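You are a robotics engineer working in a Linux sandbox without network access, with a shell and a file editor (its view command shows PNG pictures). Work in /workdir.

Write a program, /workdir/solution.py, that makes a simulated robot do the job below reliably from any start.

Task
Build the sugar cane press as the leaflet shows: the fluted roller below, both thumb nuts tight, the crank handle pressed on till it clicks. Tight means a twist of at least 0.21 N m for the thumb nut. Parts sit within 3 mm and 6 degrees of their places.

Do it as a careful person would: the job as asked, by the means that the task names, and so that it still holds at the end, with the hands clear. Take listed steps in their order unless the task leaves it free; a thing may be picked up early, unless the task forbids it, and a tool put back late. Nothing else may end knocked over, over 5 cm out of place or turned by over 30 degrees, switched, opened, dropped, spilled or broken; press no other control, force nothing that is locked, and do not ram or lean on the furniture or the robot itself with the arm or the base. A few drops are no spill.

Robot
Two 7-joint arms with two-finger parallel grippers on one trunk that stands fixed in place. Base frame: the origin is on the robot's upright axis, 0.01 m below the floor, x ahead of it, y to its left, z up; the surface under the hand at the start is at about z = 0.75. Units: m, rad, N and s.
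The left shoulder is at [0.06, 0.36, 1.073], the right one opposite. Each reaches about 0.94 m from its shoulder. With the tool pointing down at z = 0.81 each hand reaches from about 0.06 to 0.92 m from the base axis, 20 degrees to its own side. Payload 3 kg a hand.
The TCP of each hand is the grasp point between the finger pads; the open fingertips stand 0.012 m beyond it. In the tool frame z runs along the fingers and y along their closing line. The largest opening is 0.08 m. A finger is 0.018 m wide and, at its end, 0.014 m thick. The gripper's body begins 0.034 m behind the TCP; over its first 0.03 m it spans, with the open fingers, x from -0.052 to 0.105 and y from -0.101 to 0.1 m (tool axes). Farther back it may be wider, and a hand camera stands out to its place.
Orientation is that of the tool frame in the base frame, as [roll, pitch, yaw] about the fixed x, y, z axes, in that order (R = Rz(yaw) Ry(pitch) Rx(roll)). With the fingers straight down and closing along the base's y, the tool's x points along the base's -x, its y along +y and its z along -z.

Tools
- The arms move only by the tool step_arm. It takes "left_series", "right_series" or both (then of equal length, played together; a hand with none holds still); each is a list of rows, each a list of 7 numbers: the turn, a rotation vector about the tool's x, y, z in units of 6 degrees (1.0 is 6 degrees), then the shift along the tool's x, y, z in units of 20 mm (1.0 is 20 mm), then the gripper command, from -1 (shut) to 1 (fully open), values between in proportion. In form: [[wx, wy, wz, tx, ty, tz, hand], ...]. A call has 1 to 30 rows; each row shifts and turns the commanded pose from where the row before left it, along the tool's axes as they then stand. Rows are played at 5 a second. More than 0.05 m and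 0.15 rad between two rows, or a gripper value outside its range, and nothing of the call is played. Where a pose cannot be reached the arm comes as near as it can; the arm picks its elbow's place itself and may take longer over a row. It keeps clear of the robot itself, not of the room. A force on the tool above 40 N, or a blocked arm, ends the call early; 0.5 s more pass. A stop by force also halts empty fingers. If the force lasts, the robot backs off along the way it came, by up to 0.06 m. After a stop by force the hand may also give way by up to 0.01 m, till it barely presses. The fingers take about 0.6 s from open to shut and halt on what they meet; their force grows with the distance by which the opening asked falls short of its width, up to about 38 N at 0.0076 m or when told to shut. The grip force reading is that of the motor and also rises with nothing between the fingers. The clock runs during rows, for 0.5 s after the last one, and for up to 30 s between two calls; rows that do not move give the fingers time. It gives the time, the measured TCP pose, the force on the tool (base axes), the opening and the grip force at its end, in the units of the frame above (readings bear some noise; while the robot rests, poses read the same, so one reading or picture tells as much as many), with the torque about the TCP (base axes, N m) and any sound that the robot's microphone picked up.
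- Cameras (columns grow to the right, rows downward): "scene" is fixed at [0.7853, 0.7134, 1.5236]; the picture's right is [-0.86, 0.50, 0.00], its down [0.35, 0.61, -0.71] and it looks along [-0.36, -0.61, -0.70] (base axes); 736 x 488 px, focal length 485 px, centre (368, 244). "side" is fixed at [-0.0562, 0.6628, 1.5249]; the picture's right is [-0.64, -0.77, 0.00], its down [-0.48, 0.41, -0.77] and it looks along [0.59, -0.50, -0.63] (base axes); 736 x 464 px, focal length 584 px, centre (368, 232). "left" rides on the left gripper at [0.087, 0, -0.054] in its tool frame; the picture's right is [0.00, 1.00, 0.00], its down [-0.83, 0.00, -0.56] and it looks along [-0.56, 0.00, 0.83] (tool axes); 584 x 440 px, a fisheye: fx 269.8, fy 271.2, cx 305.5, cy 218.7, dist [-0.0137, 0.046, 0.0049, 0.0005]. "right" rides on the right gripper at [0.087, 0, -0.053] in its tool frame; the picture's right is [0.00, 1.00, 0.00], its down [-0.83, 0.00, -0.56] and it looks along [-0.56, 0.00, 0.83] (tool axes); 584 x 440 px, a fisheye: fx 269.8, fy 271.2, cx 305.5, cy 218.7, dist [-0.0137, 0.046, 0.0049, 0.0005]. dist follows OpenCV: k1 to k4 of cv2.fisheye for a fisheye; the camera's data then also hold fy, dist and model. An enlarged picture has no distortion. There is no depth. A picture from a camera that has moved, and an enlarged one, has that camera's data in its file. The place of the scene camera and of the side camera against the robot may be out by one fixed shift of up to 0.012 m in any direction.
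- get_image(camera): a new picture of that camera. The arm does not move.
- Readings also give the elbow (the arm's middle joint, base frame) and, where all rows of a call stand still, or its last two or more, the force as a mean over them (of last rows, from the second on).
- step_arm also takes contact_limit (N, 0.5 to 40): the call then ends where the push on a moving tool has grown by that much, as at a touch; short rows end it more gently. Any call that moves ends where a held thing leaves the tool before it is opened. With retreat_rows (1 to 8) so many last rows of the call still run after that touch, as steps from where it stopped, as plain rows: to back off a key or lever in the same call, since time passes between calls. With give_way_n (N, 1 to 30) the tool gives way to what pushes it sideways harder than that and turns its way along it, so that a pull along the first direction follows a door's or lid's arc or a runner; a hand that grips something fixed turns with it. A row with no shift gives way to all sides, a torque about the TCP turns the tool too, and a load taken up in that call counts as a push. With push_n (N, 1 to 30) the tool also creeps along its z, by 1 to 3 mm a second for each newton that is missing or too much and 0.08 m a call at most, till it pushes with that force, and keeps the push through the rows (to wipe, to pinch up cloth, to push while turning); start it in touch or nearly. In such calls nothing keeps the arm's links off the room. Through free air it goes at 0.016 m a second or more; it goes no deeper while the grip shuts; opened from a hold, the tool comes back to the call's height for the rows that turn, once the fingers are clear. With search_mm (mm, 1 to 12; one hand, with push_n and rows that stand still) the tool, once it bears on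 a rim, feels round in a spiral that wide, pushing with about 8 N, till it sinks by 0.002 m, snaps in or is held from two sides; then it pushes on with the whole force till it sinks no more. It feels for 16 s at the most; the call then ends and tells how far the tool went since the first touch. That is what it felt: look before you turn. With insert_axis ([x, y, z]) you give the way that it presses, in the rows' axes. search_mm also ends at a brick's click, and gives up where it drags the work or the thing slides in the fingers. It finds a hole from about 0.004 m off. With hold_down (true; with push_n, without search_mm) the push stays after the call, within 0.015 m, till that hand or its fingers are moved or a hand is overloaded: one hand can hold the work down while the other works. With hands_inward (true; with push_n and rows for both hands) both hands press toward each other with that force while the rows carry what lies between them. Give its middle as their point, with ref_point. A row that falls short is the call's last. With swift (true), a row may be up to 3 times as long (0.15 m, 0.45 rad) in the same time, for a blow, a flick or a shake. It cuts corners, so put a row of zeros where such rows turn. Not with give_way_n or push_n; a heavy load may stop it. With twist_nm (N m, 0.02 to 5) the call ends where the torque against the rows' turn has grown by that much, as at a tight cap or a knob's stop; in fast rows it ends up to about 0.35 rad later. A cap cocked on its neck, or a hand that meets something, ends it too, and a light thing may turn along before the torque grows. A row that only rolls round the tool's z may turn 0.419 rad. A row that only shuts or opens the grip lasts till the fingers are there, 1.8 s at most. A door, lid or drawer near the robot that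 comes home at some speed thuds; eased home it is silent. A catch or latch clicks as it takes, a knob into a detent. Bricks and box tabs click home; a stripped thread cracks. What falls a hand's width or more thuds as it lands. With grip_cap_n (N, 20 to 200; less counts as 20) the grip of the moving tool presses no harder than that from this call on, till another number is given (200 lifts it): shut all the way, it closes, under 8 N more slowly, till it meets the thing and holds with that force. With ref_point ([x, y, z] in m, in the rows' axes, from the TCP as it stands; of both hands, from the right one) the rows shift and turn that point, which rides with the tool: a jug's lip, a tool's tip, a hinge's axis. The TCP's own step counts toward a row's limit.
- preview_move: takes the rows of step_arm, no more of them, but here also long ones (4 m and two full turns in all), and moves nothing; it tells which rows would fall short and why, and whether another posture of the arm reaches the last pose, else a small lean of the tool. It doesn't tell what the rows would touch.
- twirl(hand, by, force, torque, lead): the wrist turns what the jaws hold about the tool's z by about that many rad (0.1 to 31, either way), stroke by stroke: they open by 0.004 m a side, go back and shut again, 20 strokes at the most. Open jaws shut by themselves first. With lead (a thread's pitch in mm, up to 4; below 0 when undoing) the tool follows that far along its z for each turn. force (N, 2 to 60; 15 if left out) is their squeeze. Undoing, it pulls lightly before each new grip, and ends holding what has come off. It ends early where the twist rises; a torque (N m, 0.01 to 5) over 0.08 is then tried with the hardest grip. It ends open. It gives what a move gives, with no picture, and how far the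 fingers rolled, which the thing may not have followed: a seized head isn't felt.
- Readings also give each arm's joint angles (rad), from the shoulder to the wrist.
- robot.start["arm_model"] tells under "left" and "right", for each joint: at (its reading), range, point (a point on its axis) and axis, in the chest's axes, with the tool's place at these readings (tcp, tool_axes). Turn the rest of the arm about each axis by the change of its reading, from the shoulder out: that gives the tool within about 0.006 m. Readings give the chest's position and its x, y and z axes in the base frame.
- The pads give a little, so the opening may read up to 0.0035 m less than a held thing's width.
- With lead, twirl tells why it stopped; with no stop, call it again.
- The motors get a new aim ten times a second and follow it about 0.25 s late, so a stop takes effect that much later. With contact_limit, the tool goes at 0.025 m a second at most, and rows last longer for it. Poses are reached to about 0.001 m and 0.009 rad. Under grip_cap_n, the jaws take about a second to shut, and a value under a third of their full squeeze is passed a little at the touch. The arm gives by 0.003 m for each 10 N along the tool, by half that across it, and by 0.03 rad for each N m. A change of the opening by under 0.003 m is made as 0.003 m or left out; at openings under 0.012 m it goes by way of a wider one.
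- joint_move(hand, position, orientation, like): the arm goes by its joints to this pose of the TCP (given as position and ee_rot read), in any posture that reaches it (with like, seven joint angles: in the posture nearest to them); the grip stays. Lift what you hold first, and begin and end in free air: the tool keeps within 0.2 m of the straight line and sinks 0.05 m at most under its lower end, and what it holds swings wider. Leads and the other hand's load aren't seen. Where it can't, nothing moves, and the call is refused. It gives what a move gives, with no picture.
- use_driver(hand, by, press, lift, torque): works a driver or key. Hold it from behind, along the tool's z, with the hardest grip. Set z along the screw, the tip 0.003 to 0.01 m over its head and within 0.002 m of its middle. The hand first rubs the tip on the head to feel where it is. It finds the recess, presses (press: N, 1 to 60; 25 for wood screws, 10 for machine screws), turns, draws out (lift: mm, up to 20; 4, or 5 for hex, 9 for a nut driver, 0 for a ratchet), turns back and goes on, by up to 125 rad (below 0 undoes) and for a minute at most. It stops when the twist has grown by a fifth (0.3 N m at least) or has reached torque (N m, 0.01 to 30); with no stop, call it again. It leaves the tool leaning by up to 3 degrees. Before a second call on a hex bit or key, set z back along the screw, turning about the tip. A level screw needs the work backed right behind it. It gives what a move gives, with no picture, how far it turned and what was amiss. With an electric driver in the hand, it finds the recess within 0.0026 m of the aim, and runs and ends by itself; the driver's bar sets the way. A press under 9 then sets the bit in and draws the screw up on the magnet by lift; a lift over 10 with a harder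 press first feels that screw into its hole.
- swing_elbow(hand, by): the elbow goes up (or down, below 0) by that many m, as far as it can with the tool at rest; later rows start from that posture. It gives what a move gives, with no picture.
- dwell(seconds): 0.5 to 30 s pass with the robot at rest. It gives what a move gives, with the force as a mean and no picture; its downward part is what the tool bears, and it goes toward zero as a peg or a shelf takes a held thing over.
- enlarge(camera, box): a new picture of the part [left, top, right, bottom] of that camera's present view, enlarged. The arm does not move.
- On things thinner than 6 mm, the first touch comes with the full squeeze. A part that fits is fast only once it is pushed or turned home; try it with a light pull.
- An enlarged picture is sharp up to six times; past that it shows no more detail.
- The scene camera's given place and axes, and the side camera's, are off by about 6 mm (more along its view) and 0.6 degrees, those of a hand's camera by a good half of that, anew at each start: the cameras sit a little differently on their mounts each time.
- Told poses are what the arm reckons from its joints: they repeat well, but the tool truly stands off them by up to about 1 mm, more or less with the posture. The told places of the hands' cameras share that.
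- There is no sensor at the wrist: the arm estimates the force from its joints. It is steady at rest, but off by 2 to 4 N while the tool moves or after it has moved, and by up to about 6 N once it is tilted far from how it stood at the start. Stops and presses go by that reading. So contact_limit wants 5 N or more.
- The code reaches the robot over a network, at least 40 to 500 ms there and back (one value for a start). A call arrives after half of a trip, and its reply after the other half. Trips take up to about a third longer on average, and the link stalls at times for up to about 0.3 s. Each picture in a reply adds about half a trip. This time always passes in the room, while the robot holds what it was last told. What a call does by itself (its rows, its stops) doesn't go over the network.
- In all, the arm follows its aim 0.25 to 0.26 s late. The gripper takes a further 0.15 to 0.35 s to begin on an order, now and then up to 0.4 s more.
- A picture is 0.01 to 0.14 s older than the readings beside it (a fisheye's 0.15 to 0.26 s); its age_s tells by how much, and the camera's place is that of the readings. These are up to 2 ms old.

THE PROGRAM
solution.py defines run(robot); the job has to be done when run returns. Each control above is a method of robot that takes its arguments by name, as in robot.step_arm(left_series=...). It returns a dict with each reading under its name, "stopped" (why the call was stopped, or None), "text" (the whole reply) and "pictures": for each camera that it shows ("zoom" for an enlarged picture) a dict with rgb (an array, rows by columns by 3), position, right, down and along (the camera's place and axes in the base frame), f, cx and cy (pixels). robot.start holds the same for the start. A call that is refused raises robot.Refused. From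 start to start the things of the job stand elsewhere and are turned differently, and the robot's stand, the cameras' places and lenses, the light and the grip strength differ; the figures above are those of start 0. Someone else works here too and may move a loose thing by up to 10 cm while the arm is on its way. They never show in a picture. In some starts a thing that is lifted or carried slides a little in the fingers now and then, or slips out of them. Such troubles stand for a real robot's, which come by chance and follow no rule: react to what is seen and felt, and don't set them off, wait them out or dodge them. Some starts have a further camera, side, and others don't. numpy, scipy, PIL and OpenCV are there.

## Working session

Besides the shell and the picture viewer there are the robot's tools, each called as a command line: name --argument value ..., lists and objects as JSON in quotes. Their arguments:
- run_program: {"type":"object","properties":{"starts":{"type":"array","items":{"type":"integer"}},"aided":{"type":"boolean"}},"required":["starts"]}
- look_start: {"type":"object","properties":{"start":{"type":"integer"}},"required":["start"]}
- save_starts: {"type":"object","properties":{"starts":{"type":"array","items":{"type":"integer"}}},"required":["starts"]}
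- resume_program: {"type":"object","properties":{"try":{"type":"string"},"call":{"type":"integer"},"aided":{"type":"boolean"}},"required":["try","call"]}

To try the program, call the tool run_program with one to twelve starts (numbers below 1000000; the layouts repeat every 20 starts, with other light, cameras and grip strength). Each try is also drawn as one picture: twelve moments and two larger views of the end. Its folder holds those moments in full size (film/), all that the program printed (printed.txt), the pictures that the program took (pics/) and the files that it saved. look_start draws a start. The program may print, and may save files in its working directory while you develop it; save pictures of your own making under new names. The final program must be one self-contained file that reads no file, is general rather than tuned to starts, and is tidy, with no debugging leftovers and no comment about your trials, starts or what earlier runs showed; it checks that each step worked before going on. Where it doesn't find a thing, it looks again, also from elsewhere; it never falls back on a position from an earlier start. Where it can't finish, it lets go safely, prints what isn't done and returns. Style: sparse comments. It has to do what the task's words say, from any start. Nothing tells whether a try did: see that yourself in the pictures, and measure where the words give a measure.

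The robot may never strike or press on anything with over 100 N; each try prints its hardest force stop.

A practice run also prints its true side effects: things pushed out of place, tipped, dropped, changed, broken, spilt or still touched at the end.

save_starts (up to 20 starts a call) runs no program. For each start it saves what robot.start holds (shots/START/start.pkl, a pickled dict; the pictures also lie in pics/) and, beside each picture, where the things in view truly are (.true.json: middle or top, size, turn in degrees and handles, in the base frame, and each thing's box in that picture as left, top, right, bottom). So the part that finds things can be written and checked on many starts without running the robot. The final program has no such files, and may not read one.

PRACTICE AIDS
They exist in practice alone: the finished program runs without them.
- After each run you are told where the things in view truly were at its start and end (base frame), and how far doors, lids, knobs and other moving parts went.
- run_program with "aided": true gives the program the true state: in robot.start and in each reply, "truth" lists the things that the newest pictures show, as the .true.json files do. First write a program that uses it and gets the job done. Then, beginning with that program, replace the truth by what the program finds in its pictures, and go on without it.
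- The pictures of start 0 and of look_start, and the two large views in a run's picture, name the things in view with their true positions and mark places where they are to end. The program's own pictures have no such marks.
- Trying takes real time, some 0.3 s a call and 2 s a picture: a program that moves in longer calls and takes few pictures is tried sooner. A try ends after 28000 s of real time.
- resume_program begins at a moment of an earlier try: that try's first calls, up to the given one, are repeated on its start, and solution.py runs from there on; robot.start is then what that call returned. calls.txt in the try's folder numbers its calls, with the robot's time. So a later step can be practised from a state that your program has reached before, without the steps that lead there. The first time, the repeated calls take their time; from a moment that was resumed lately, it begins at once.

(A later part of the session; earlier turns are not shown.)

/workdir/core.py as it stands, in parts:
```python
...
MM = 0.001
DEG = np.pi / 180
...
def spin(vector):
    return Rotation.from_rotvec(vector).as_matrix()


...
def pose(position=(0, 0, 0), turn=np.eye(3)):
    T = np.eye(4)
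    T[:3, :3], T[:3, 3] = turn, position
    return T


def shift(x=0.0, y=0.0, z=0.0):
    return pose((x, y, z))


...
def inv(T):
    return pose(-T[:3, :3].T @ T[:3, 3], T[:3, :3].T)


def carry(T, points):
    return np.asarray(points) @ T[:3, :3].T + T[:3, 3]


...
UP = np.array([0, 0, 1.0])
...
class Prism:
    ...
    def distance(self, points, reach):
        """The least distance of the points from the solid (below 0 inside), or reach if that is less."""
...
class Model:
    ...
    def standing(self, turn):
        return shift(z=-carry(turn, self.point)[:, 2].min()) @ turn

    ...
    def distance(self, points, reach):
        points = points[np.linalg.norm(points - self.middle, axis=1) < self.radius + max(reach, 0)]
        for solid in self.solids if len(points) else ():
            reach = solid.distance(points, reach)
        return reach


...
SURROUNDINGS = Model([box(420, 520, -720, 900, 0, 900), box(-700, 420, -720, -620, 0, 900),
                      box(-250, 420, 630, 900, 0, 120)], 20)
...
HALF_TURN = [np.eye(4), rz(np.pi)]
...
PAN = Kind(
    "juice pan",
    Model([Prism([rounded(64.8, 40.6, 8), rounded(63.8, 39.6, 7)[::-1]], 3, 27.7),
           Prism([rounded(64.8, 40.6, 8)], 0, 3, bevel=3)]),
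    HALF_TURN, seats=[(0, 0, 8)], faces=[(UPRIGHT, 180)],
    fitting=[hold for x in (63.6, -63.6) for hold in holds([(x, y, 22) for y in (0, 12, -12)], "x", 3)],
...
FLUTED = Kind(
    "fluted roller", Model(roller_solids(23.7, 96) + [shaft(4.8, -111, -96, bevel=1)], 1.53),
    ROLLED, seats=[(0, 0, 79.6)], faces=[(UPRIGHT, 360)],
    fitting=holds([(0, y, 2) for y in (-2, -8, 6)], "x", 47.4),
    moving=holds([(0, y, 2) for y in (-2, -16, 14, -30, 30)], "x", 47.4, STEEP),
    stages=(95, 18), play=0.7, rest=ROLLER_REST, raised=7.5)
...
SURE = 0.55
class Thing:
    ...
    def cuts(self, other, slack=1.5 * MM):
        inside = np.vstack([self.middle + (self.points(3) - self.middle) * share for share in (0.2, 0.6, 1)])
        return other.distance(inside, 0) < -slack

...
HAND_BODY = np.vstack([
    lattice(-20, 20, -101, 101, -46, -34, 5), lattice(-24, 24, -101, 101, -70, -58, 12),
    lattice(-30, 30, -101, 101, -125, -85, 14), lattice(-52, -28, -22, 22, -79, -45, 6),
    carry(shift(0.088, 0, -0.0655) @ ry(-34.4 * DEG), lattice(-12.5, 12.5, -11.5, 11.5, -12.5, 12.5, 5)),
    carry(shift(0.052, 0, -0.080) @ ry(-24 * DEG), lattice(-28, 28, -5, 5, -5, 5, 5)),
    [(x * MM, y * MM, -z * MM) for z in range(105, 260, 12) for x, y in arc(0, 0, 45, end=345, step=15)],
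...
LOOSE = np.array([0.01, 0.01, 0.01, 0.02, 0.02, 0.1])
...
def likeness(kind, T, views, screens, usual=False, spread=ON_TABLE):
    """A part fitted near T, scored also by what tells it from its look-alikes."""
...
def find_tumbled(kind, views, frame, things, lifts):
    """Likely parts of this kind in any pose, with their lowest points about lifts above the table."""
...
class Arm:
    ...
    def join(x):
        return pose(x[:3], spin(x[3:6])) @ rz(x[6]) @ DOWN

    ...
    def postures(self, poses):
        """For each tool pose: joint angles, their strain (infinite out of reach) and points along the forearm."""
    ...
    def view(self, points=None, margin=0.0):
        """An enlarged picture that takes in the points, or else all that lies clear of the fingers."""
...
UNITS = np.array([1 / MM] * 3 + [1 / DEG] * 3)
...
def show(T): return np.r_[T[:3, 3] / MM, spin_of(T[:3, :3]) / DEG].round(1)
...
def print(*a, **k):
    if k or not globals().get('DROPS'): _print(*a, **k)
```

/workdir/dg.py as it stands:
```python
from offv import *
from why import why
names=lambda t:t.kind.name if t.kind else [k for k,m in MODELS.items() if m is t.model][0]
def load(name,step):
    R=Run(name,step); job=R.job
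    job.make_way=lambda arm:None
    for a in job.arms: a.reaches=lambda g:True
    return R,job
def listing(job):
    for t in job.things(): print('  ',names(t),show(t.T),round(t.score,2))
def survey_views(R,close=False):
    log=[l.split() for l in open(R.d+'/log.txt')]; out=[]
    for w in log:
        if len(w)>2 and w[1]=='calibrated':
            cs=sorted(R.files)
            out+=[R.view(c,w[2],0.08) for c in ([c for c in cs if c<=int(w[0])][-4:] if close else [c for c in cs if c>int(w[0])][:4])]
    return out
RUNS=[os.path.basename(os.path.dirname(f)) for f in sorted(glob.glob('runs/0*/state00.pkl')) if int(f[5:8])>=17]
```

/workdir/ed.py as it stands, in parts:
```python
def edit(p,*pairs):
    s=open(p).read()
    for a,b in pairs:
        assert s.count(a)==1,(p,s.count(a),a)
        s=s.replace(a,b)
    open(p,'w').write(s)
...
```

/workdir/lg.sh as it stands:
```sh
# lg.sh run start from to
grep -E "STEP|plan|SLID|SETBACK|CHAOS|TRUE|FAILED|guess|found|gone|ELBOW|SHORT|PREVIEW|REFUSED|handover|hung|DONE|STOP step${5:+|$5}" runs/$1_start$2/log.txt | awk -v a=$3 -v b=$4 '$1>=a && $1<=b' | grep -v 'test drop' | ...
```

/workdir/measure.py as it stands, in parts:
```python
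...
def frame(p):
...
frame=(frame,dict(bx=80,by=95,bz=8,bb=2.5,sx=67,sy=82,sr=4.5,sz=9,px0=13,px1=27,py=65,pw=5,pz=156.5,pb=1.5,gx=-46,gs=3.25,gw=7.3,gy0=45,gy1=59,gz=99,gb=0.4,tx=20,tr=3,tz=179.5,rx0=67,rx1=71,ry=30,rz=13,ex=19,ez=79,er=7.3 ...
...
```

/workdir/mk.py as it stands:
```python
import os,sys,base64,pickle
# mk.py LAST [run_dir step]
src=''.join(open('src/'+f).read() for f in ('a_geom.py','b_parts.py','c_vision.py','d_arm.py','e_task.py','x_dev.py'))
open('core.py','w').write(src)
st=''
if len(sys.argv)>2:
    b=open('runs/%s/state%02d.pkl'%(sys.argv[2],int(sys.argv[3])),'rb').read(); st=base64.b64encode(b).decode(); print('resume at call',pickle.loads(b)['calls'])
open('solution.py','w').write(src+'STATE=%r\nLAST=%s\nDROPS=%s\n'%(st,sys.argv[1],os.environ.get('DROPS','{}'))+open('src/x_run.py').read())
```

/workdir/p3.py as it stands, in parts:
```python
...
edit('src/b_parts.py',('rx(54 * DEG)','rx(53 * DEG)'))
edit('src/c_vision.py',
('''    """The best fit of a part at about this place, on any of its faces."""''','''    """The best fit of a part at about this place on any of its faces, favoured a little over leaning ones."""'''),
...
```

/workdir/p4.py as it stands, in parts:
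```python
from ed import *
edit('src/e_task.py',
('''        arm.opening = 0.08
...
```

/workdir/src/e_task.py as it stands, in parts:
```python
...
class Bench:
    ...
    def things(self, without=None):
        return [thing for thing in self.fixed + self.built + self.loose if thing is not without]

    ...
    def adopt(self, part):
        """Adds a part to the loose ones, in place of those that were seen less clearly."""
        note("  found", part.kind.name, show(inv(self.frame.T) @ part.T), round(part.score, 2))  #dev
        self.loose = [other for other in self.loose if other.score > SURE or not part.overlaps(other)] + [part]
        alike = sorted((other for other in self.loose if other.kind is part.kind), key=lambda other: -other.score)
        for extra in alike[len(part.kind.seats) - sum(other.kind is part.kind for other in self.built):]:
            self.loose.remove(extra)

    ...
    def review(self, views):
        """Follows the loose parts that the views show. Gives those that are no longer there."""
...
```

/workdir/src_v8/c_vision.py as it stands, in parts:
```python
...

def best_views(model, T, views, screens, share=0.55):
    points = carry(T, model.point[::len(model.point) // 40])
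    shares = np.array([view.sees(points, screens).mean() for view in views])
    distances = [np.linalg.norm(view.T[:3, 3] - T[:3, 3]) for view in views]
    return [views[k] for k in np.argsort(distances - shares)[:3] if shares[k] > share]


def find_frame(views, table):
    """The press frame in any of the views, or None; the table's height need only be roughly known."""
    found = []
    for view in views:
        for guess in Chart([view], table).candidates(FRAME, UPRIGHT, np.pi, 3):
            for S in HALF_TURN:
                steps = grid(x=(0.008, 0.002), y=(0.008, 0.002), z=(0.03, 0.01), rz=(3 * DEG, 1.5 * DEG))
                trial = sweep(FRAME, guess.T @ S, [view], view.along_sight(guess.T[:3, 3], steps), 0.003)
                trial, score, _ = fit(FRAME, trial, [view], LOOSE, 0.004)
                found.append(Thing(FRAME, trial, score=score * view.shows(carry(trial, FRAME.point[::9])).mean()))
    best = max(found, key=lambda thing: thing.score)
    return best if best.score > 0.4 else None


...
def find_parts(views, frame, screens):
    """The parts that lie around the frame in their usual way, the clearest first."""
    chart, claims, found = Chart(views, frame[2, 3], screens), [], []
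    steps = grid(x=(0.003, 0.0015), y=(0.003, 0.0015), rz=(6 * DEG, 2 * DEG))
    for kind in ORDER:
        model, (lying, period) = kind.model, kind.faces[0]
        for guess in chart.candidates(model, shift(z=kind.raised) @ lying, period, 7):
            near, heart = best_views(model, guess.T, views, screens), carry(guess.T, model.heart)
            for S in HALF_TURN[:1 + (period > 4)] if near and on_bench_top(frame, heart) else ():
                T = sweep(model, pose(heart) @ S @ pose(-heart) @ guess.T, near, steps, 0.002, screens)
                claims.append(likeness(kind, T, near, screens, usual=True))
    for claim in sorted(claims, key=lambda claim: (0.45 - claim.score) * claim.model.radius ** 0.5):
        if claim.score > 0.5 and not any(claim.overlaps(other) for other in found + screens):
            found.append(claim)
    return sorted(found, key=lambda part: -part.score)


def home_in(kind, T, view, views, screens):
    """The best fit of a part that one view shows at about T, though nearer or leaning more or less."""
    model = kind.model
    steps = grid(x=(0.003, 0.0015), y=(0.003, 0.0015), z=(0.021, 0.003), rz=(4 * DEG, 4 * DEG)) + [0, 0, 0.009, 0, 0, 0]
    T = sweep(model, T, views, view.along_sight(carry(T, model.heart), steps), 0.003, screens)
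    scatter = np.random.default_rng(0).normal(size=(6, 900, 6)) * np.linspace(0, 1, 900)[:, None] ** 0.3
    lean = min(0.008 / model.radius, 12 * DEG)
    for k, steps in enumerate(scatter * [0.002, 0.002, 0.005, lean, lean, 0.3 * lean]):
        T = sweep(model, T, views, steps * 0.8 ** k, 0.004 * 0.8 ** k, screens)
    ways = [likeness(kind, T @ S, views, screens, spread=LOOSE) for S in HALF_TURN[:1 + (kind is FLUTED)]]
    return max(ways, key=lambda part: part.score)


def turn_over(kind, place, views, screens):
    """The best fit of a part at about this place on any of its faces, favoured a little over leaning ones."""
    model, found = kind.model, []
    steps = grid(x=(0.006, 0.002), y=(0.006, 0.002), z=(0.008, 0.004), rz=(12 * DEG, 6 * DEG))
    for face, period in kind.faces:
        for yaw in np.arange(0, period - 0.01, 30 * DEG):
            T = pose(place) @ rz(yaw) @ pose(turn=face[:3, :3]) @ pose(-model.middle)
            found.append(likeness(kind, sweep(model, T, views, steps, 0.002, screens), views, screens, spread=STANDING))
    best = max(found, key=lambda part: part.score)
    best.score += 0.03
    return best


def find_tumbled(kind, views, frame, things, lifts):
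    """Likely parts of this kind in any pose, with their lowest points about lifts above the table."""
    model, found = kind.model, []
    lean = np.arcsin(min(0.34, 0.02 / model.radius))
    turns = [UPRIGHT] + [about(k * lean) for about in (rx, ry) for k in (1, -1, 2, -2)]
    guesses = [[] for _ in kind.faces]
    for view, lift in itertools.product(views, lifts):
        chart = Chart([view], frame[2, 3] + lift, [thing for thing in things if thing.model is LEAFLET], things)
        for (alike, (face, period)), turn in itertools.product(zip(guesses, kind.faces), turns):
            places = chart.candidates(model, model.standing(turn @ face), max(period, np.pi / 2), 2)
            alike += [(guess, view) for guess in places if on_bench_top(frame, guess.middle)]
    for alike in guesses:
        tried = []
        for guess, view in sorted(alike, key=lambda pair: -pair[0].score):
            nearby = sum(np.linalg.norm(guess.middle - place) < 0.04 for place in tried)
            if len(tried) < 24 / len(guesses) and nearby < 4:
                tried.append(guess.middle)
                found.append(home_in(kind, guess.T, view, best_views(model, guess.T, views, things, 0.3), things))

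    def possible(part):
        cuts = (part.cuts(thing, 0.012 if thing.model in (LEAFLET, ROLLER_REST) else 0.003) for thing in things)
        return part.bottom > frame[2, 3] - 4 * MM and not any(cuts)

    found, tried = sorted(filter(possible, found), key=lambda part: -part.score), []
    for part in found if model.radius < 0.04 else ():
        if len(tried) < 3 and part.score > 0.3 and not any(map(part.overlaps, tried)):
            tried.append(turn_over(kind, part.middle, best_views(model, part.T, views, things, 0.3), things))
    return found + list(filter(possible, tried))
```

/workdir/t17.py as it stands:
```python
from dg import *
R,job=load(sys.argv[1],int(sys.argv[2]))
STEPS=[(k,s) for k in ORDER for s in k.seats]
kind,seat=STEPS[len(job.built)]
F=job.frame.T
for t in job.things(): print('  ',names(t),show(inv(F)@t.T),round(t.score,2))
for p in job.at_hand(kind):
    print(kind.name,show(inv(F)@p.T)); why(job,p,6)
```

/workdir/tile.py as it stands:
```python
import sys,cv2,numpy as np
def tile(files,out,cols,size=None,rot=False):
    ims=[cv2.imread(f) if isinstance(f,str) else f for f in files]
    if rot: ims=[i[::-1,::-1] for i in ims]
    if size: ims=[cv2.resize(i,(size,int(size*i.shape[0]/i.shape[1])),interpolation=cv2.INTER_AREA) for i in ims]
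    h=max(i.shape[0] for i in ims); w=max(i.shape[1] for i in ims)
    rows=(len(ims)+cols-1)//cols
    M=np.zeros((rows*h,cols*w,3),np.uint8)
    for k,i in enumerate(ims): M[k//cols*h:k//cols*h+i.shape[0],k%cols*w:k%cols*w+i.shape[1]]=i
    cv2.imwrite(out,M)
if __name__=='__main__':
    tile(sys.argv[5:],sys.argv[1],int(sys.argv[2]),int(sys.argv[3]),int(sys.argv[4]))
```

```bash
cd /workdir && bash lg.sh 041 202 50 200 'sighted|gripped'; python3 t17.py 041_start202 $(ls runs/041_start202 | grep -E 'state1[0-9][0-9]' | head -1 | sed -E 's/[^0-9]//g'); cat why.py
```

```text
 57 found thumb nut [127.2 7.1 -0. -0. 0. 1.2] 0.94
 57 found top bridge [-27.8 257.6 0.1 0.1 0. 107.8] 0.92
 57 found juice pan [-87.9 425.4 0.2 0. 0. 88.1] 0.9
 57 found thumb nut [-134.4 73.2 0.2 -0. -0. -8.2] 0.87
 57 found feed plate [108.4 323.6 6.4 0.5 -0.1 164.4] 0.85
 57 found tall block [-160.5 -29.2 0.4 0. -0. 113.1] 0.78
 57 found short block [-151.5 309.9 -0.1 -0. -0. 152.5] 0.76
 57 found crank handle [-122.5 -184.1 11.2 0.1 0.1 -19.7] 0.73
 57 found tall block [ 81.9 140.8 0.5 0. -0.1 140.5] 0.73
 57 found short block [-11.7 168.4 -0.1 -0. -0. 72.9] 0.72
 57 found fluted roller [ 51.2 -208.4 30.4 0. -0. -29. ] 0.67
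 57 found smooth roller [ 124.8 -249.2 30.6 -0. -0. 150.7] 0.65
 57 STEP 0 juice pan 78.3 98
 57 plan right cost 0.77 width 0.003 [381. 254. 763. 0. 0. 0. 183.] [ 425. -117. 771. 0. 0. 0. 95.]
 61 sighted 0.8 [ 0.98 0.38 -0.29 0.02 -0.18 -0.01]
 63 sighted 0.86 [-1.04 0.07 -0.25 0.18 -0.01 0.17]
 67 gripped [ 0.37 -0.36 0.01 0.04 -0.2 0.32] width 3.1 30.4
 70 CHAOS 34 41 [-87.8 1.5 114.5 0.3 0.2 -0. ]
 75 TRUE juice pan (-161, -11, 14) [-0. 28.] 77 tilt 0
 81 gone tall block 0.06
 81 guess juice pan 0.92 [-160.5 -11.1 -0.8 0. -1.9 168.1]
 90 gone tall block 0.04
 99 gone tall block 0.03
 99 guess juice pan 0.89 [-161. -11.8 -2.1 0.5 1. 168. ]
 108 gone tall block 0.04
 120 gone tall block 0.09
 120 guess juice pan 0.81 [-161.6 -11.6 1.1 3.4 -0.2 167.8]
 129 gone tall block 0.04
 143 gone tall block 0.01
 143 guess juice pan 0.35 [-169.1 30.2 32.1 -17.5 15.3 79.1]
 156 gone tall block 0.05
 156 guess juice pan 0.72 [-160.4 -10.5 -0.5 0.3 -1.6 168.1]
 165 gone tall block 0.03
 179 gone tall block 0.01
 179 guess juice pan 0.61 [-155.9 11.4 0.4 -3.6 -3. 169.3]
 188 gone tall block 0.02
from lay import *
def prep(s,kind,near):
    job=make(s); F=job.frame.T
    part=min((p for p in job.loose if p.kind is kind),key=lambda p:np.linalg.norm(carry(inv(F),p.middle)[:2]-np.array(near)*MM))
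    for k in ORDER[:ORDER.index(kind)]:
        job.loose=[p for p in job.loose if p.kind is not k]; job.built+=[Thing(k.model,F@seat,k) for seat in k.seats]
    return job,part
def why(job,part,n=8):
    rows=[]; kind=part.kind
    P=[(h,part.T@S@h.G) for h in kind.moving+kind.fitting for S in kind.symmetries]
    P=[(h,T) for h,T in P if T[2,2]<-0.55 and abs(T[2,1])<0.55]
    E=job.effort([T for h,T in P]); names=lambda t:t.kind.name[:5] if t.kind else [k for k,m in MODELS.items() if m is t.model][0][:5]
    for (h,T),e in zip(P,E.T):
        pts=carry(T,np.vstack([HAND_BODY,finger_points(h.wide)]))
        d=min([(t.distance(pts,0.02),names(t)) for t in job.things(part)]+[(pts[:,2].min()-job.table+0.002,'table')])
        rows.append((round(d[0]/MM,1),d[1],e.round(1).tolist(),h.width,(job.arms[0].split(T)[3:]/DEG).round().tolist(),(h.G[:3,3]/MM).round().tolist()))
    rows.sort(key=lambda r:-r[0])
    for r in rows[:4]: print('  any',*r)
    for r in [r for r in rows if min(r[2])<99][:n]: print('  ok ',*r)
if __name__=='__main__':
  for a in ((8,NUT,(4,-112)),(16,TALL,(140,32)),(18,NUT,(156,-40)),(15,CRANK,(0,0))):
    job,part=prep(*a); print(a[0],show(part.T)); why(job,part,5)Traceback (most recent call last):
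  File "/workdir/t17.py", line 2, in <module>
    R,job=load(sys.argv[1],int(sys.argv[2]))
                               ~~~~~~~~^^^
IndexError: list index out of range
```

```bash
cd /workdir && cat offv.py m2.py; sed -n 78,92p runs/041_start202/calls.txt | cut -c1-150; python3 m2.py 041 202@84 202@87 202@90
```

```text
import pickle,sys,time,glob,os,re,json,types
from core import *
import core
from tile import tile
class Run:
    def __init__(s,name,step=0):
        s.d='runs/'+name
        s.job=restore(types.SimpleNamespace(start={}),pickle.load(open(s.d+'/state%02d.pkl'%step,'rb')))
        calls=[int(l.split()[0]) for l in open(s.d+'/calls.txt') if 'enlarge' in l]
        files=sorted(glob.glob(s.d+'/pics/*_zoom.png'),key=lambda f:int(os.path.basename(f).split('_')[0]))
        s.files=dict(zip(calls[::-1],files[::-1]))
    def view(s,call,hand,width):
        f=s.files[call]; p=json.load(open(f[:-3]+'json')); p['rgb']=cv2.imread(f)[...,::-1]
        arm=s.job.arms[hand=='left']
        v=View(p,arm.mount,None); v.tool=v.told@inv(arm.camera); v.hand=hand_screen(v.tool,width); v.rgb=p['rgb']; v.arm=arm
        return v
def overlay(view,things,scale=1.5,screens=()):
    im=cv2.resize(np.ascontiguousarray(view.rgb[...,::-1]),None,fx=scale,fy=scale,interpolation=cv2.INTER_CUBIC)
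    for t in things:
        o=Outline(t.model,t.T,view,screens,5000)
        if len(o.points):
            for u,v in o.placed(t.T)[1]: cv2.circle(im,(int(round((u+.5)*scale-.5)),int(round((v+.5)*scale-.5))),1,(0,255,0),-1)
    return im[::-1,::-1]
from dg import *
ims=[]
for a in sys.argv[2:]:
    s,c=a.split('@'); R=Run(sys.argv[1]+'_start'+s); k=[x for x in sorted(R.files) if x>=int(c)][0]
    f=glob.glob(R.d+'/s%04d_*.jpg'%k)
    im=cv2.imread(f[0]) if f else cv2.imread(R.files[k])[::-1,::-1]
    sc=400/max(im.shape[:2]); im=cv2.resize(im,None,fx=sc,fy=sc,interpolation=cv2.INTER_AREA)
    cv2.putText(im,'%s@%d'%(s,k),(4,16),0,0.55,(255,255,0),2); ims.append(im)
tile(ims,'pics/m2.png',4)
78 134.0 s enlarge
79 134.4 s preview_move
80 138.7 s step_arm
81 138.8 s enlarge
82 146.8 s preview_move
83 150.3 s step_arm
84 150.4 s enlarge
85 150.8 s preview_move
86 154.1 s step_arm
87 154.2 s enlarge
88 154.6 s preview_move
89 158.7 s step_arm
90 158.8 s enlarge
91 164.4 s preview_move
92 167.5 s step_arm
```

View /workdir/pics/m2.png

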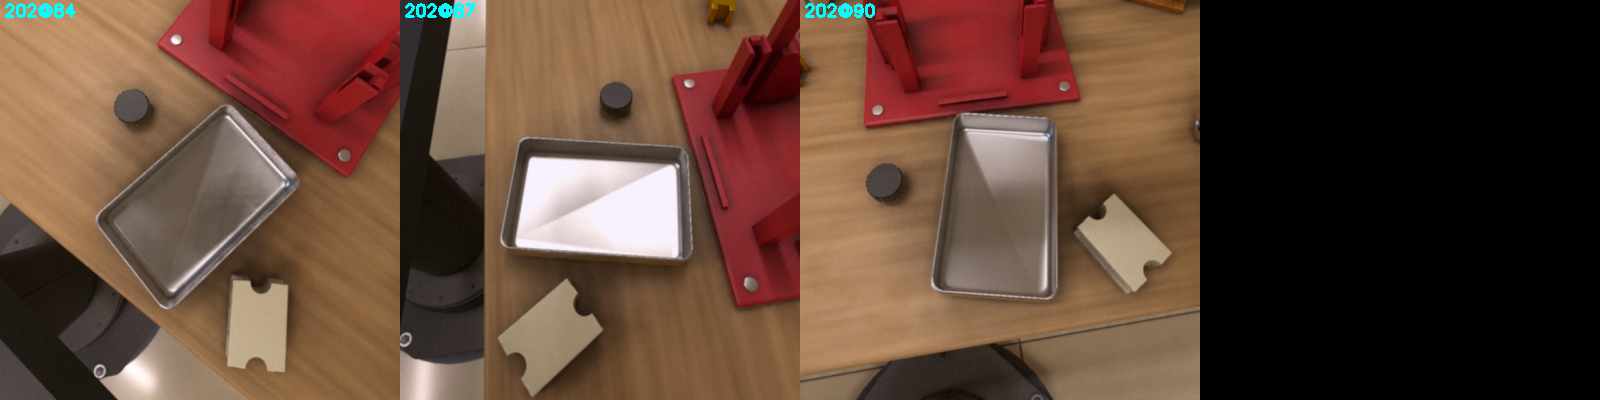

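```bash
cd /workdir && cat > t24.py <<'E'
from dg import *
R,job=load('041_start202',0)
F=job.frame.T
for hand in ('right','left'):
    views=[R.view(c,hand,0.08) for c in (84,87,90)]
    print(hand,[show(v.tool) for v in views][0])
    job.review(views)
    known=[t for t in job.things() if t.model is not SURROUNDINGS and (not t.kind or t.score>SURE)]
    f=find_tumbled(PAN,views,F,known,[-0.003])
    for p in sorted(f,key=lambda p:-p.score)[:4]: print(round(p.score,2),show(inv(F)@p.T),(p.bottom-job.table)/MM)
    G=F@pose(np.array([-160.5,-11.1,-0.8])*MM,spin(np.array([0,-1.9,168.1])*DEG))
    p=likeness(PAN,G,views,known,spread=LOOSE); print('direct',round(p.score,2),show(inv(F)@p.T),(p.bottom-job.table)/MM,[names(t) for t in known if p.cuts(t,0.003)])
E
python3 mk.py 12; python3 t24.py
```

```text
right [ 376.8  -82.5  976.2   56.5 -151.6    9.7]
direct 0.8 [-160.2  -10.7   -2.3   -1.4   -2.3  167.9] -4.24966856341269 []
left [ 376.1  -81.5  975.    56.5 -151.5    9.7]
0.83 [-161.    -9.2   -1.8    2.1    0.2  168.2] -3.5800945244400806
0.82 [-160.8   -9.    -2.1    0.6   -0.   168.1] -2.511577863719472
0.82 [-160.8   -9.    -2.1    0.5    0.1  168.1] -2.495017346848538
0.34 [-175.6   22.5   11.2    2.8   -9.3   77.7] -0.19553041493491907
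direct 0.57 [-160.4   -9.2   -1.6    0.7   -3.4  168.2] -3.921353645363501 []
```

```bash
cd /workdir && cp src_v8/e_task.py src/e_task.py && cat > /tmp/e.py <<'E'
from ed import *
edit('src/c_vision.py',
('''def find_tumbled(kind''','''def laid_flat(part, views, screens, table):
    """The part fitted as lying on the table, on the nearest of its faces."""
    up = max((part.T[:3, :3] @ face[2, :3] for face, _ in part.kind.faces), key=lambda up: up[2])
    T = pose(part.middle, spin(np.cross(up, UP))) @ pose(-part.middle) @ part.T
    T = shift(z=table) @ part.model.standing(T)
    return likeness(part.kind, T, best_views(part.model, T, views, screens, 0.3), screens)


def find_tumbled(kind'''),
("""    found, tried = sorted(filter(possible, found), key=lambda part: -part.score), []
""","""    found += [laid_flat(part, views, things, frame[2, 3]) for part in clearest(found)[:3]]
    found, tried = clearest(filter(possible, found)), []
"""),
("""    return sorted(found, key=lambda part: -part.score)
""","""    return clearest(found)
"""),
("""def best_views(""","""def clearest(things):
    return sorted(things, key=lambda thing: -thing.score)


def best_views("""),
("""    best = max(found, key=lambda thing: thing.score)
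""","""    best = clearest(found)[0]
"""),
("""    ways = [likeness(kind, T @ S, views, screens, spread=LOOSE) for S in HALF_TURN[:1 + (kind is FLUTED)]]
    return max(ways, key=lambda part: part.score)
""","""    return clearest(likeness(kind, T @ S, views, screens, spread=LOOSE) for S in HALF_TURN[:1 + (kind is FLUTED)])[0]
"""),
("""    best = max(found, key=lambda part: part.score)
""","""    best = clearest(found)[0]
"""))
edit('src/e_task.py',
("""        alike = sorted((other for other in self.loose if other.kind is part.kind), key=lambda other: -other.score)
""","""        alike = clearest(other for other in self.loose if other.kind is part.kind)
"""))
E
PYTHONPATH=. python3 /tmp/e.py; python3 mk.py 12; python3 t24.py; cat par.sh t12.py; bash lg.sh 040 245 1090 1330 | head -70
```

```text
right [ 376.8  -82.5  976.2   56.5 -151.6    9.7]
0.93 [-160.9  -10.8    0.1    0.1    0.1  167.9] -0.006858874436632689
0.93 [-160.9  -10.8    0.1    0.1    0.1  167.9] -0.00775046918344291
0.93 [-160.9  -10.8    0.1    0.1    0.1  167.9] -0.006698683910122405
direct 0.8 [-160.2  -10.7   -2.3   -1.4   -2.3  167.9] -4.24966856341269 []
left [ 376.1  -81.5  975.    56.5 -151.5    9.7]
0.83 [-161.    -9.2   -1.8    2.1    0.2  168.2] -3.5800945244400806
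0.82 [-160.8   -9.    -2.1    0.6   -0.   168.1] -2.511577863719472
0.82 [-160.8   -9.    -2.1    0.5    0.1  168.1] -2.495017346848538
0.79 [-160.5   -9.2   -1.1   -0.     0.1  168. ] -1.1455105759671236
direct 0.57 [-160.4   -9.2   -1.6    0.7   -3.4  168.2] -3.921353645363501 []
export OMP_NUM_THREADS=1 OPENBLAS_NUM_THREADS=1
python3 mk.py 12; (python3 $1 $2 0 $3 > o1.txt 2>&1 & python3 $1 $2 1 $3 > o2.txt 2>&1; wait); sort -k1,1n -k2,2n o1.txt o2.txt | cut -c1-200
from cases import *
C=pickle.load(open(sys.argv[1],'rb'))
for c in C[int(sys.argv[2])::2]:
    R,job,kind,V=open_case(c); t=time.time()
    gone=job.review(V); things=[x for x in job.things() if x.model is not SURROUNDINGS and (not x.kind or x.score>SURE)]
    F=sorted(find_tumbled(kind,V,job.frame.T,things,[0.004]),key=lambda p:-p.score)
    err=lambda p:min((np.linalg.norm(carry(inv(job.frame.T),p.middle)/MM-q),t) for q,t in c['true'])
    f=lambda p:'%.2f(e%d t%d/%d)'%(p.score,err(p)[0],np.arccos(p.T[2,2])/DEG,err(p)[1])
    vis=max(min(v.sees(carry(job.frame.T,q*MM)[None],[job.frame])[0] for v in V) for q,_ in c['true'])
    print(c['run'][9:],c['call'],kind.name[:5],'%.0fs'%(time.time()-t),'' if vis else 'hidden',*[f(p) for p in F[:1]],'|',*[f(p) for p in F[1:] if (err(p)[0]<6)!=(err(F[0])[0]<6)][:1],"gone",*["%s%.2f"%(p.kind.name[:3],p.score) for p in gone],flush=True)
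1092 TRUE short block (114, 94, 11) [-0. 23.] 11 tilt 0
1092 TRUE short block (-30, 161, 11) [-0. 23.] 73 tilt 180
1098 guess short block 0.69 [-28.7 162.2 26.1 25.8 178.1 0. ]
1107 found short block [ -28.8 162.4 25.5 -25.7 -178.2 0. ] 0.83
1107 plan right stop cost 3.62 width 0.022 [463. 119. 766. -18. -51. -0. 161.] [448. 194. 779. 20. 30. 0. 147.]
1119 STOP step_arm stopped in row 19 (right hand): the arm was blocked (hand on something outside); the commanded pose is now the measured o
1119 SETBACK the right hand didn't arrive (stopped in row 19 (right hand): the arm was blocked (hand on something outside); the commanded po
1129 plan left stop cost 5.73 width 0.038 [ 479. 121. 765. -34. 12. 0. -110.] [448. 193. 763. 3. 54. 0. -3.]
1145 plan right stop cost 3.04 width 0.038 [430. 194. 763. -3. -54. -0. 177.] [459. 192. 764. 2. 36. 0. 177.]
1164 plan right cost 0.00 width 0.022 [451. 193. 770. 0. -0. 0. 87.] [501. 15. 903. -0. -0. -0. -3.]
1186 STEP 6 short block 3400.3 5039
1198 guess short block 0.53 [ -8.6 -250. 74.6 90. 2.6 2.6]
1221 guess short block 0.44 [ 74.9 153.1 41.9 19. -117.3 -117.3]
1234 guess short block 0.44 [ 94.5 -31.8 55.1 -13.5 -17. 141.4]
1247 guess short block 0.56 [ 70.8 -10.9 35.1 8.3 128.5 63.5]
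1269 guess short block 0.35 [122.9 -43.3 8.9 40. -20.3 139.4]
1283 guess short block 0.4 [ 80. 157.7 25.5 70.7 -61.2 -52.3]
1283 SETBACK no short block is in sight
1297 guess short block 0.48 [101.9 69.5 60. 76.5 -56.5 -56.5]
1319 guess short block 0.44 [ 68.9 -5.6 45. 21.2 123.7 77.7]
```

```bash
cd /workdir && awk '$1>=1107 && $1<=1129' runs/040_start245/log.txt | sed -E 's/ +/ /g' | cut -c1-330; sed -n 1108,1122p runs/040_start245/calls.txt | cut -c1-200; awk '$1>=1095 && $1<=1125' runs/040_start255/log.txt | sed -E 's/ +/ /g' | cut -c1-330; grep -h "STOP step" runs/03[4-9]*/log.txt runs/04*/log.txt | sed -E 's/^ *[0-9]+ //; s/[0-9.]+/N/g' | cut -c1-110 | sort | uniq -c
```

```text
1107 found short block [ -28.8 162.4 25.5 -25.7 -178.2 0. ] 0.83
1107 plan right stop cost 3.62 width 0.022 [463. 119. 766. -18. -51. -0. 161.] [448. 194. 779. 20. 30. 0. 147.]
1111 sighted 0.82 [-1.23 -0.12 -1.19 -0. -0. -0.17]
1113 sighted 0.91 [0.3 0.09 0.14 0. 0. 0.01]
1117 gripped [ 0.9 -0.77 0.04 0.25 0.12 -0.14] width 21.8 28.5
1118 carry 18 [37, 46, 51, 54, 54, 51]
1119 STOP step_arm stopped in row 19 (right hand): the arm was blocked (hand on something outside); the commanded pose is now the measured one
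1119 SETBACK the right hand didn't arrive (stopped in row 19 (right hand): the arm was blocked (hand on something outside); the commanded pose is now the measured one)
1120 carry 18 [50, 53, 54, 52, 48, 40]
1122 in hand 0.81 0.83 0.83 [ 0.25 0.07 0.2 0.2 -0.04 -0.28] 
1124 put down [ 0.4 0.99 0.43 -0.05 -0.12 0.17]
1129 plan left stop cost 5.73 width 0.038 [ 479. 121. 765. -34. 12. 0. -110.] [448. 193. 763. 3. 54. 0. -3.]
1108 3227.4 s preview_move
1109 3234.2 s step_arm
1110 3235.2 s step_arm
1111 3235.6 s enlarge
1112 3238.4 s step_arm
1113 3238.7 s enlarge
1114 3240.7 s step_arm
1115 3242.2 s step_arm
1116 3245.2 s step_arm
1117 3246.9 s step_arm
1118 3247.6 s preview_move
1119 3252.1 s step_arm
1120 3252.8 s preview_move
1121 3257.4 s step_arm
1122 3257.6 s enlarge
1099 sighted 0.99 [-0. 0.02 0.19 -0.01 0. -0.06]
1101 sighted 0.98 [-0.02 0.09 -0.29 -0.01 -0.01 0.07]
1105 gripped [-0.25 0.09 -0.42 0.01 0.09 0.24] width 11.2 30.8
1108 in hand 0.93 0.93 0.93 [-0.04 -0.07 0.19 0.18 -0.12 -0.09] 
1110 handover 0.94 [ 0.38 -1.34 0.31 -0.01 0.05 -0.11]
1113 taken 0.005 [-1.88 -0.09 0.56] [-2.12 2.17 0.03]
1118 carry 43 [122, 122, 113, 119, 121, 130, 136, 138, 113, 113, 123, 213, 213, 279, 216]
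1119 STOP step_arm stopped in row 5 (right hand): the force on the tool passed its limit at 46 N (the readings are from after the stop); the commanded pose is now the measured one
1119 SETBACK the right hand didn't arrive (stopped in row 5 (right hand): the force on the tool passed its limit at 46 N (the readings are from after the stop); the commanded pose is now the measured one)
1120 carry 24 [123, 114, 113, 119, 121, 121, 119, 116]
1122 in hand 0.97 0.97 0.97 [ 0.23 0.21 -0.11 0.06 0.07 -0.21] 
1124 put down [ 0.42 0.12 -0.77 0.12 -0.09 0.1 ]
      1 STOP step_arm stopped in row N (left hand): the arm was blocked (forearm on something outside); the commanded 
      1 STOP step_arm stopped in row N (left hand): the arm was blocked (hand on something outside); the commanded pos
      1 STOP step_arm stopped in row N (left hand): the arm was blocked; the commanded pose is now the measured one
      1 STOP step_arm stopped in row N (left hand): the force on the tool passed its limit at N N (the readings are fr
      7 STOP step_arm stopped in row N (left hand): the held thing left the tool; the commanded pose is now the measur
      1 STOP step_arm stopped in row N (right hand): the arm was blocked (forearm on something outside); the commanded
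     12 STOP step_arm stopped in row N (right hand): the arm was blocked (hand on something outside); the commanded po
      3 STOP step_arm stopped in row N (right hand): the arm was blocked; the commanded pose is now the measured one
      4 STOP step_arm stopped in row N (right hand): the force on the tool passed its limit at N N (the readings are f
      9 STOP step_arm stopped in row N (right hand): the held thing left the tool; the commanded pose is now the measu
```

```bash
cd /workdir && for f in runs/03[4-9]*/log.txt runs/04*/log.txt; do awk -v f=$(basename $(dirname $f)) '/plan/{p=$0} /STOP step/&&!/held thing/{s=$0; sub(/; the comm.*/,"",s); sub(/\(the readings.*/,"",s); sub(/STOP step_arm stopped in/,"",s); print f, s; print "      ",p; print "      ",prev} {prev=$0}' $f; done | sed -E 's/ +/ /g; s/the arm was//; s/on something outside//; s/cost [0-9.]+ width [0-9.]+//' | cut -c1-130 | paste - - - | cut -c1-300
```

```text
037_start220 265 row 19 (left hand): the force on the tool passed its limit at 40 N 	 241 plan left  [ 437. 404. 798. 35. -15. 0. -113.] [ 508. 71. 878. 3. -38. 0. -175.]	 264 settled [-0.1 -0.2 82.4 -0.2 0.2 0.2] [ 2.1 -0.5 1.2]
037_start220 821 row 11 (right hand):  blocked (hand )	 808 plan right  [510. 243. 763. 0. 0. 0. 119.] [520. 276. 950. 45. -0. 0. 90.]	 820 carry 15 [32, 43, 52, 57, 76]
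037_start222 385 row 9 (left hand):  blocked (forearm )	 370 plan left stop  [ 343. -246. 759. 0. 0. 0. 27.] [595. 65. 761. -0. 0. 0. -85.]	 383 in hand 0.86 0.86 0.86 [-0.08 -0.05 -0.09 0.11 0.11 -0.53] 
037_start222 967 row 21 (right hand):  blocked (hand )	 956 plan right  [341. 204. 754. -0. 1. 0. 172.] [520. 169. 942. 45. -0. 0. 90.]	 966 carry 27 [28, 28, 30, 38, 47, 55, 60, 61, 87]
037_start224 1040 row 22 (right hand):  blocked (hand )	 1029 plan right  [365. 186. 762. -0. 0. 0. 7.] [520. 139. 949. 45. -0. 0. 90.]	 1039 carry 27 [27, 27, 29, 38, 46, 54, 58, 60, 87]
037_start230 830 row 17 (right hand):  blocked (forearm )	 818 plan right  [439. 157. 753. -0. 0. 0. 185.] [ 630. -224. 821. 0. 0. 0. 95.]	 828 carry 47 [27, 27, 27, 130, 130, 134, 136, 28, 29, 28, 28, 28, 28, 28, 27, 111]
037_start232 817 row 16 (right hand): the force on the tool passed its limit at 40 N 	 803 plan right stop  [ 347. -316. 757. 46. 29. 0. -58.] [519. 165. 758. 34. 11. 0. 107.]	 815 carry 45 [32, 32, 65, 96, 105, 63, 59, 59, 61, 61, 60, 67, 74, 70, 49]
037_start232 819 row 3 (right hand):  blocked	 803 plan right stop  [ 347. -316. 757. 46. 29. 0. -58.] [519. 165. 758. 34. 11. 0. 107.]	 818 carry 44 [34, 61, 74, 68, 61, 62, 62, 60, 57, 62, 104, 95, 64, 32, 32]
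037_start232 968 row 26 (right hand):  blocked (hand )	 955 plan right  [388. 339. 765. -1. -15. -0. 175.] [520. 178. 938. 45. -0. 0. 90.]	 967 carry 32 [40, 43, 43, 43, 44, 45, 50, 59, 63, 64, 87]
037_start232 989 row 27 (right hand):  blocked (hand )	 978 plan right  [388. 338. 764. -1. -15. -0. -5.] [520. 178. 938. 45. -0. 0. 90.]	 988 carry 33 [40, 43, 43, 43, 41, 45, 49, 54, 57, 59, 87]
037_start232 1048 row 24 (right hand):  blocked (hand )	 1035 plan right  [385. 304. 764. -1. -15. -0. 176.] [520. 178. 938. 45. -0. 0. 90.]	 1047 carry 30 [42, 42, 42, 42, 43, 46, 56, 61, 63, 88]
037_start234 430 row 1 (right hand): the force on the tool passed its limit at 40 N 	 421 plan right  [ 465. -422. 798. -2. 14. 0. 8.] [ 569. -266. 877. 2. 14. 0. -7.]	 426 sighted 0.92 [ 0.28 -0.23 -0.13 -0. -0. -0.08]
037_start238 933 row 5 (right hand):  blocked	 925 plan right stop  [337. 21. 769. 3. -54. 0. 183.] [601. 12. 771. 24. 27. 0. 138.]	 930 sighted 0.75 [ 0.14 -0.16 0.22 -0. 0. 0.03]
040_start243 182 row 5 (right hand): the force on the tool passed its limit at 40 N 	 158 plan right  [438. 229. 765. 0. -0. 0. 86.] [ 465. -234. 773. 0. -0. 0. 86.]	 181 settled [ 0. 0.5 14.6 0.3 -0.3 0.1] [ 1.3 1.5 -0.7]
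040_start245 1055 row 10 (right hand):  blocked	 1045 plan right stop  [624. -28. 770. -4. -17. -0. 121.] [391. 206. 770. -12. 1. 0. 87.]	 1052 sighted 0.75 [ 1.65 -0.06 0.36 -0. -0. -0.13]
040_start245 1119 row 19 (right hand):  blocked (hand )	 1107 plan right stop  [463. 119. 766. -18. -51. -0. 161.] [448. 194. 779. 20. 30. 0. 147.]	 1118 carry 18 [37, 46, 51, 54, 54, 51]
040_start255 212 row 18 (left hand):  blocked	 201 plan left stop  [461. 34. 754. -36. 5. 0. -99.] [603. 112. 771. 54. -3. 0. -93.]	 211 carry 19 [38, 42, 48, 52, 53, 53, 64]
040_start255 518 row 8 (right hand):  blocked (hand )	 504 plan right stop  [474. -36. 756. -30. 33. 0. 43.] [308. 17. 771. 3. 45. 0. 177.]	 516 in hand 0.83 0.83 0.83 [ 0.15 0.27 -0.21 0.12 -0.12 -0.14] 
040_start255 1119 row 5 (right hand): the force on the tool passed its limit at 46 N 	 1094 plan left  [ 304. -156. 750. 0. 0. 0. 3.] [520. 98. 936. -45. -0. -0. -90.]	 1118 carry 43 [122, 122, 113, 119, 121, 130, 136, 138, 113, 113, 123, 213, 213, 279, 216]
041_start197 115 row 1 (left hand):  blocked (hand )	 87 plan left  [ 339. -101. 756. 8. -9. 0. -276.] [ 576. -126. 764. -7. 1. 0. -96.]	 114 lowered [ 1.6 -0.8 2.3 -0. -0.3 0. ] [-2.8 1. -2.3] wanted 0
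041_start202 257 row 5 (right hand):  blocked (hand )	 234 plan right  [ 263. -127. 762. -14. 2. 0. 82.] [550. -83. 771. 14. 1. 0. -85.]	 256 settled [-0. -0.4 13.6 -0.1 -0.2 0.1] [ 0.7 0.1 -1.2]
041_start202 262 row 5 (right hand):  blocked (hand )	 234 plan right  [ 263. -127. 762. -14. 2. 0. 82.] [550. -83. 771. 14. 1. 0. -85.]	 261 settled [ 0.4 -0.2 13.5 0. -0.1 -0. ] [-0.1 -0.5 -0.7]
041_start202 267 row 5 (right hand):  blocked (hand )	 234 plan right  [ 263. -127. 762. -14. 2. 0. 82.] [550. -83. 771. 14. 1. 0. -85.]	 266 settled [-0.3 -0.7 14.4 0.1 0.1 0.1] [ 0.1 -0.6 -0.9]
041_start202 272 row 5 (right hand):  blocked (hand )	 234 plan right  [ 263. -127. 762. -14. 2. 0. 82.] [550. -83. 771. 14. 1. 0. -85.]	 271 settled [-0.4 0.8 14.4 -0.1 0.2 0.2] [ 1. 0.5 -1.9]
```

```bash
cd /workdir && cat > t25.py <<'E'
from dg import *
for name,st,hand,x in (('040_start245',5,0,[448,194,779+12,20,30,0,147]),('040_start255',5,0,[308,17,771,3,45,0,177])):
    import glob
    print(sorted(os.path.basename(f) for f in glob.glob(f'runs/{name}/state*')))
    R,job=load(name,st); arm=job.arms[hand]
    T=arm.join(np.array(x)/np.r_[UNITS,1/DEG])
    ang,s,fa=arm.postures([T]); print(ang,s,(fa[0]/MM).round()[[0,3,6,9]],job.table)
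    pts=carry(T,HAND_BODY)
    print('table',(pts[:,2].min()-job.table)/MM,[(names(t),(t.middle/MM).round().tolist(),round(t.distance(pts,0.1)/MM),round(t.distance(fa[0],0.2)/MM)) for t in job.things() if t.distance(pts,0.1)<0.06 or t.distance(fa[0],0.2)<0.13])
E
python3 t25.py; grep -E "STEP" runs/040_start255/log.txt | head -8; grep -E "CHAOS|TRUE|gone" runs/040_start245/log.txt | sed -E 's/ +/ /g' | awk '$1<1120' | cut -c1-100 | uniq -f1 | tail -22
```

```text
['state00.pkl', 'state01.pkl', 'state02.pkl', 'state03.pkl', 'state04.pkl', 'state05.pkl', 'state06.pkl', 'state07.pkl', 'state1091.pkl', 'state1118.pkl', 'state1176.pkl', 'state1762.pkl', 'state1781.pkl', 'state1800.pkl', 'state1819.pkl']
[[ 0.79  0.86  0.04  1.54  0.72  0.99 -2.23]] [0.] [[ 476.   85.  986.]
 [ 458.  162. 1028.]
 [ 388.   66. 1099.]
 [ 329.  -73. 1146.]] 0.7438679343490514
table 32.25216481375348 [('FRAME', [498.0, -50.0, 834.0], 34, 102), ('tall block', [501.0, 15.0, 850.0], 30, 123), ('short block', [555.0, 208.0, 756.0], 41, 200)]
['state00.pkl', 'state01.pkl', 'state02.pkl', 'state03.pkl', 'state04.pkl', 'state05.pkl', 'state06.pkl', 'state07.pkl', 'state08.pkl', 'state09.pkl', 'state10.pkl']
[[ 0.77  0.58  0.02  2.13  0.64  1.1  -2.79]] [0.] [[ 396.  -28.  973.]
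 [ 379.   57.  996.]
 [ 326.  -16. 1101.]
 [ 283. -136. 1192.]] 0.7361945390197105
table 4.028492262270755 [('FRAME', [460.0, -172.0, 826.0], 19, 116), ('juice pan', [460.0, -172.0, 758.0], 58, 200), ('fluted roller', [459.0, -189.0, 816.0], 37, 179), ('tall block', [464.0, -107.0, 843.0], 24, 134), ('smooth roller', [460.0, -172.0, 869.0], 43, 136), ('top bridge', [435.0, 83.0, 749.0], 32, 200), ('short block', [399.0, 19.0, 747.0], -7, 200), ('thumb nut', [397.0, -21.0, 749.0], 11, 200)]
  54 STEP 0 juice pan 88.6 95
 122 STEP 1 fluted roller 260.5 280
 141 STEP 2 tall block 300.6 315
 201 STEP 3 tall block 461.4 536
 361 STEP 4 smooth roller 862.2 996
 420 STEP 5 short block 994.8 1158
 482 STEP 6 short block 1169.8 1392
 602 STEP 7 top bridge 1492.2 1836
 71 TRUE juice pan (117, 129, 20) [ 1. 39.] -11 tilt 173
 77 gone short block 0.05
 86 gone short block 0.02
 106 gone short block 0.05
 115 gone short block 0.0
 213 gone short block 0.58
 365 CHAOS 23 28 [-23.5 -37.4 218.6 0.1 -0.3 0.9]
 370 TRUE fluted roller (-151, -562, -715) [-748. -682.] 89 tilt 90
 450 gone tall block 0.56
 608 gone tall block 0.54
 768 gone tall block 0.56
 795 CHAOS 28 30 [ -0.8 76.8 193.1 0.8 0.5 -3.9]
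 800 TRUE tall block (-136, 245, 26) [-0. 53.] -29 tilt 0
 800 TRUE tall block (-78, 283, 11) [-0. 22.] 94 tilt 90
 872 CHAOS 27 30 [-16.9 -41.8 191.7 0.1 -0.1 0.3]
 877 TRUE tall block (1, 65, 106) [ 80. 133.] 90 tilt 0
 877 TRUE tall block (244, 265, 11) [-0. 22.] 12 tilt 90
 962 CHAOS 24 27 [ 10.8 -6.1 209.7 -0.2 0.3 0.4]
 967 TRUE smooth roller (143, 5, 24) [ 1. 48.] 35 tilt 90
1087 CHAOS 23 28 [ 32.3 107.7 179.8 -0.3 0.1 12.8]
1092 TRUE short block (114, 94, 11) [-0. 23.] 11 tilt 0
1092 TRUE short block (-30, 161, 11) [-0. 23.] 73 tilt 180
```

```bash
cd /workdir && awk '$1>=225 && $1<=264' runs/041_start202/log.txt | sed -E 's/ +/ /g' | cut -c1-150; awk '$1>=100 && $1<=120' runs/041_start197/log.txt | sed -E 's/ +/ /g' | cut -c1-150; python3 m2.py 041 202@250 202@255 202@260 197@112
```

```text
 225 gone tall block 0.05
 225 guess juice pan 0.54 [-159.8 -10.5 3.2 1.1 4.3 167.8]
 234 gone tall block 0.01
 234 found juice pan [-161.1 -10.6 -0.3 -0.3 0.9 168. ] 0.56
 234 found tall block [-225.8 -104.7 10.2 51.9 91.2 91.2] 0.87
 234 plan right cost 2.20 width 0.003 [ 263. -127. 762. -14. 2. 0. 82.] [550. -83. 771. 14. 1. 0. -85.]
 239 sighted 0.89 [ 0.14 -0.13 -0.71 -0.01 -0. -0.07]
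 241 sighted 0.83 [ 0.36 0.1 0.01 0. -0. -0.09]
 245 gripped [-0.87 -0.82 -0.77 -0.47 0.16 0.35] width 3.1 30.6
 246 carry 44 [37, 55, 56, 58, 60, 63, 75, 130, 130, 81, 119, 163, 163, 163, 140]
 250 in hand 0.88 0.88 0.88 [-1.88 0.64 0.02 0.11 -1.49 -0.44] 
 250 frame 0.88 [ 0.29 -0.37 0.28 0.04 0.01 0.03]
 254 in hand 0.91 0.91 0.84 [ 0.19 0.08 -0.16 -0.08 0.08 0. ] 
 254 frame 0.91 [ 0.15 -0.62 -0.12 0.04 0.04 0.04]
 256 settled [-0. -0.4 13.6 -0.1 -0.2 0.1] [ 0.7 0.1 -1.2]
 257 STOP step_arm stopped in row 5 (right hand): the arm was blocked (hand on something outside); the commanded pose is now the measured one
 257 lowered [ 3.7 -2.3 17.9 -0.3 -0.7 -0.1] [ 0.2 -0.1 -1.9] wanted 0
 260 in hand 0.92 0.91 0.91 [ 0.42 0.06 -0.02 -0.1 -0.03 0.02] 
 260 frame 0.9 [ 0.26 -0.38 0.26 0.04 0.04 0.06]
 261 settled [ 0.4 -0.2 13.5 0. -0.1 -0. ] [-0.1 -0.5 -0.7]
 262 STOP step_arm stopped in row 5 (right hand): the arm was blocked (hand on something outside); the commanded pose is now the measured one
 262 lowered [ 2.8 0.1 6.7 0.1 -0.9 0.1] [ 0.4 -0.7 -0.9] wanted 0
 100 carry 44 [114, 115, 171, 117, 67, 68, 62, 75, 75, 75, 74, 134, 142, 144, 144]
 104 in hand 0.75 0.84 0.79 [-0.67 0.29 -0.03 -0. 1.09 0. ] SLID
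 104 frame 0.88 [ 0.49 0.35 0.64 0.03 -0.03 0.06]
 108 in hand 0.9 0.9 0.9 [-0.14 -0.16 -0.1 -0.02 -0.06 -0.12] 
 108 frame 0.86 [ 0.62 0.38 -0.65 -0.02 0. -0. ]
 113 settled [-0.1 0.2 14.1 0.2 0.1 0.1] [-0.2 1.2 0.4]
 114 lowered [ 1.6 -0.8 2.3 -0. -0.3 0. ] [-2.8 1. -2.3] wanted 0
 115 STOP step_arm stopped in row 1 (left hand): the arm was blocked (hand on something outside); the commanded pose is now the measured one
 118 seated 0.98 [ 1.3 0.6 0. -0.1 0.1 -0. ] high 0.76 [ 0.1 0.3 -0.2 0.1 0. 0.1]
 120 DONE 252.1 283
```

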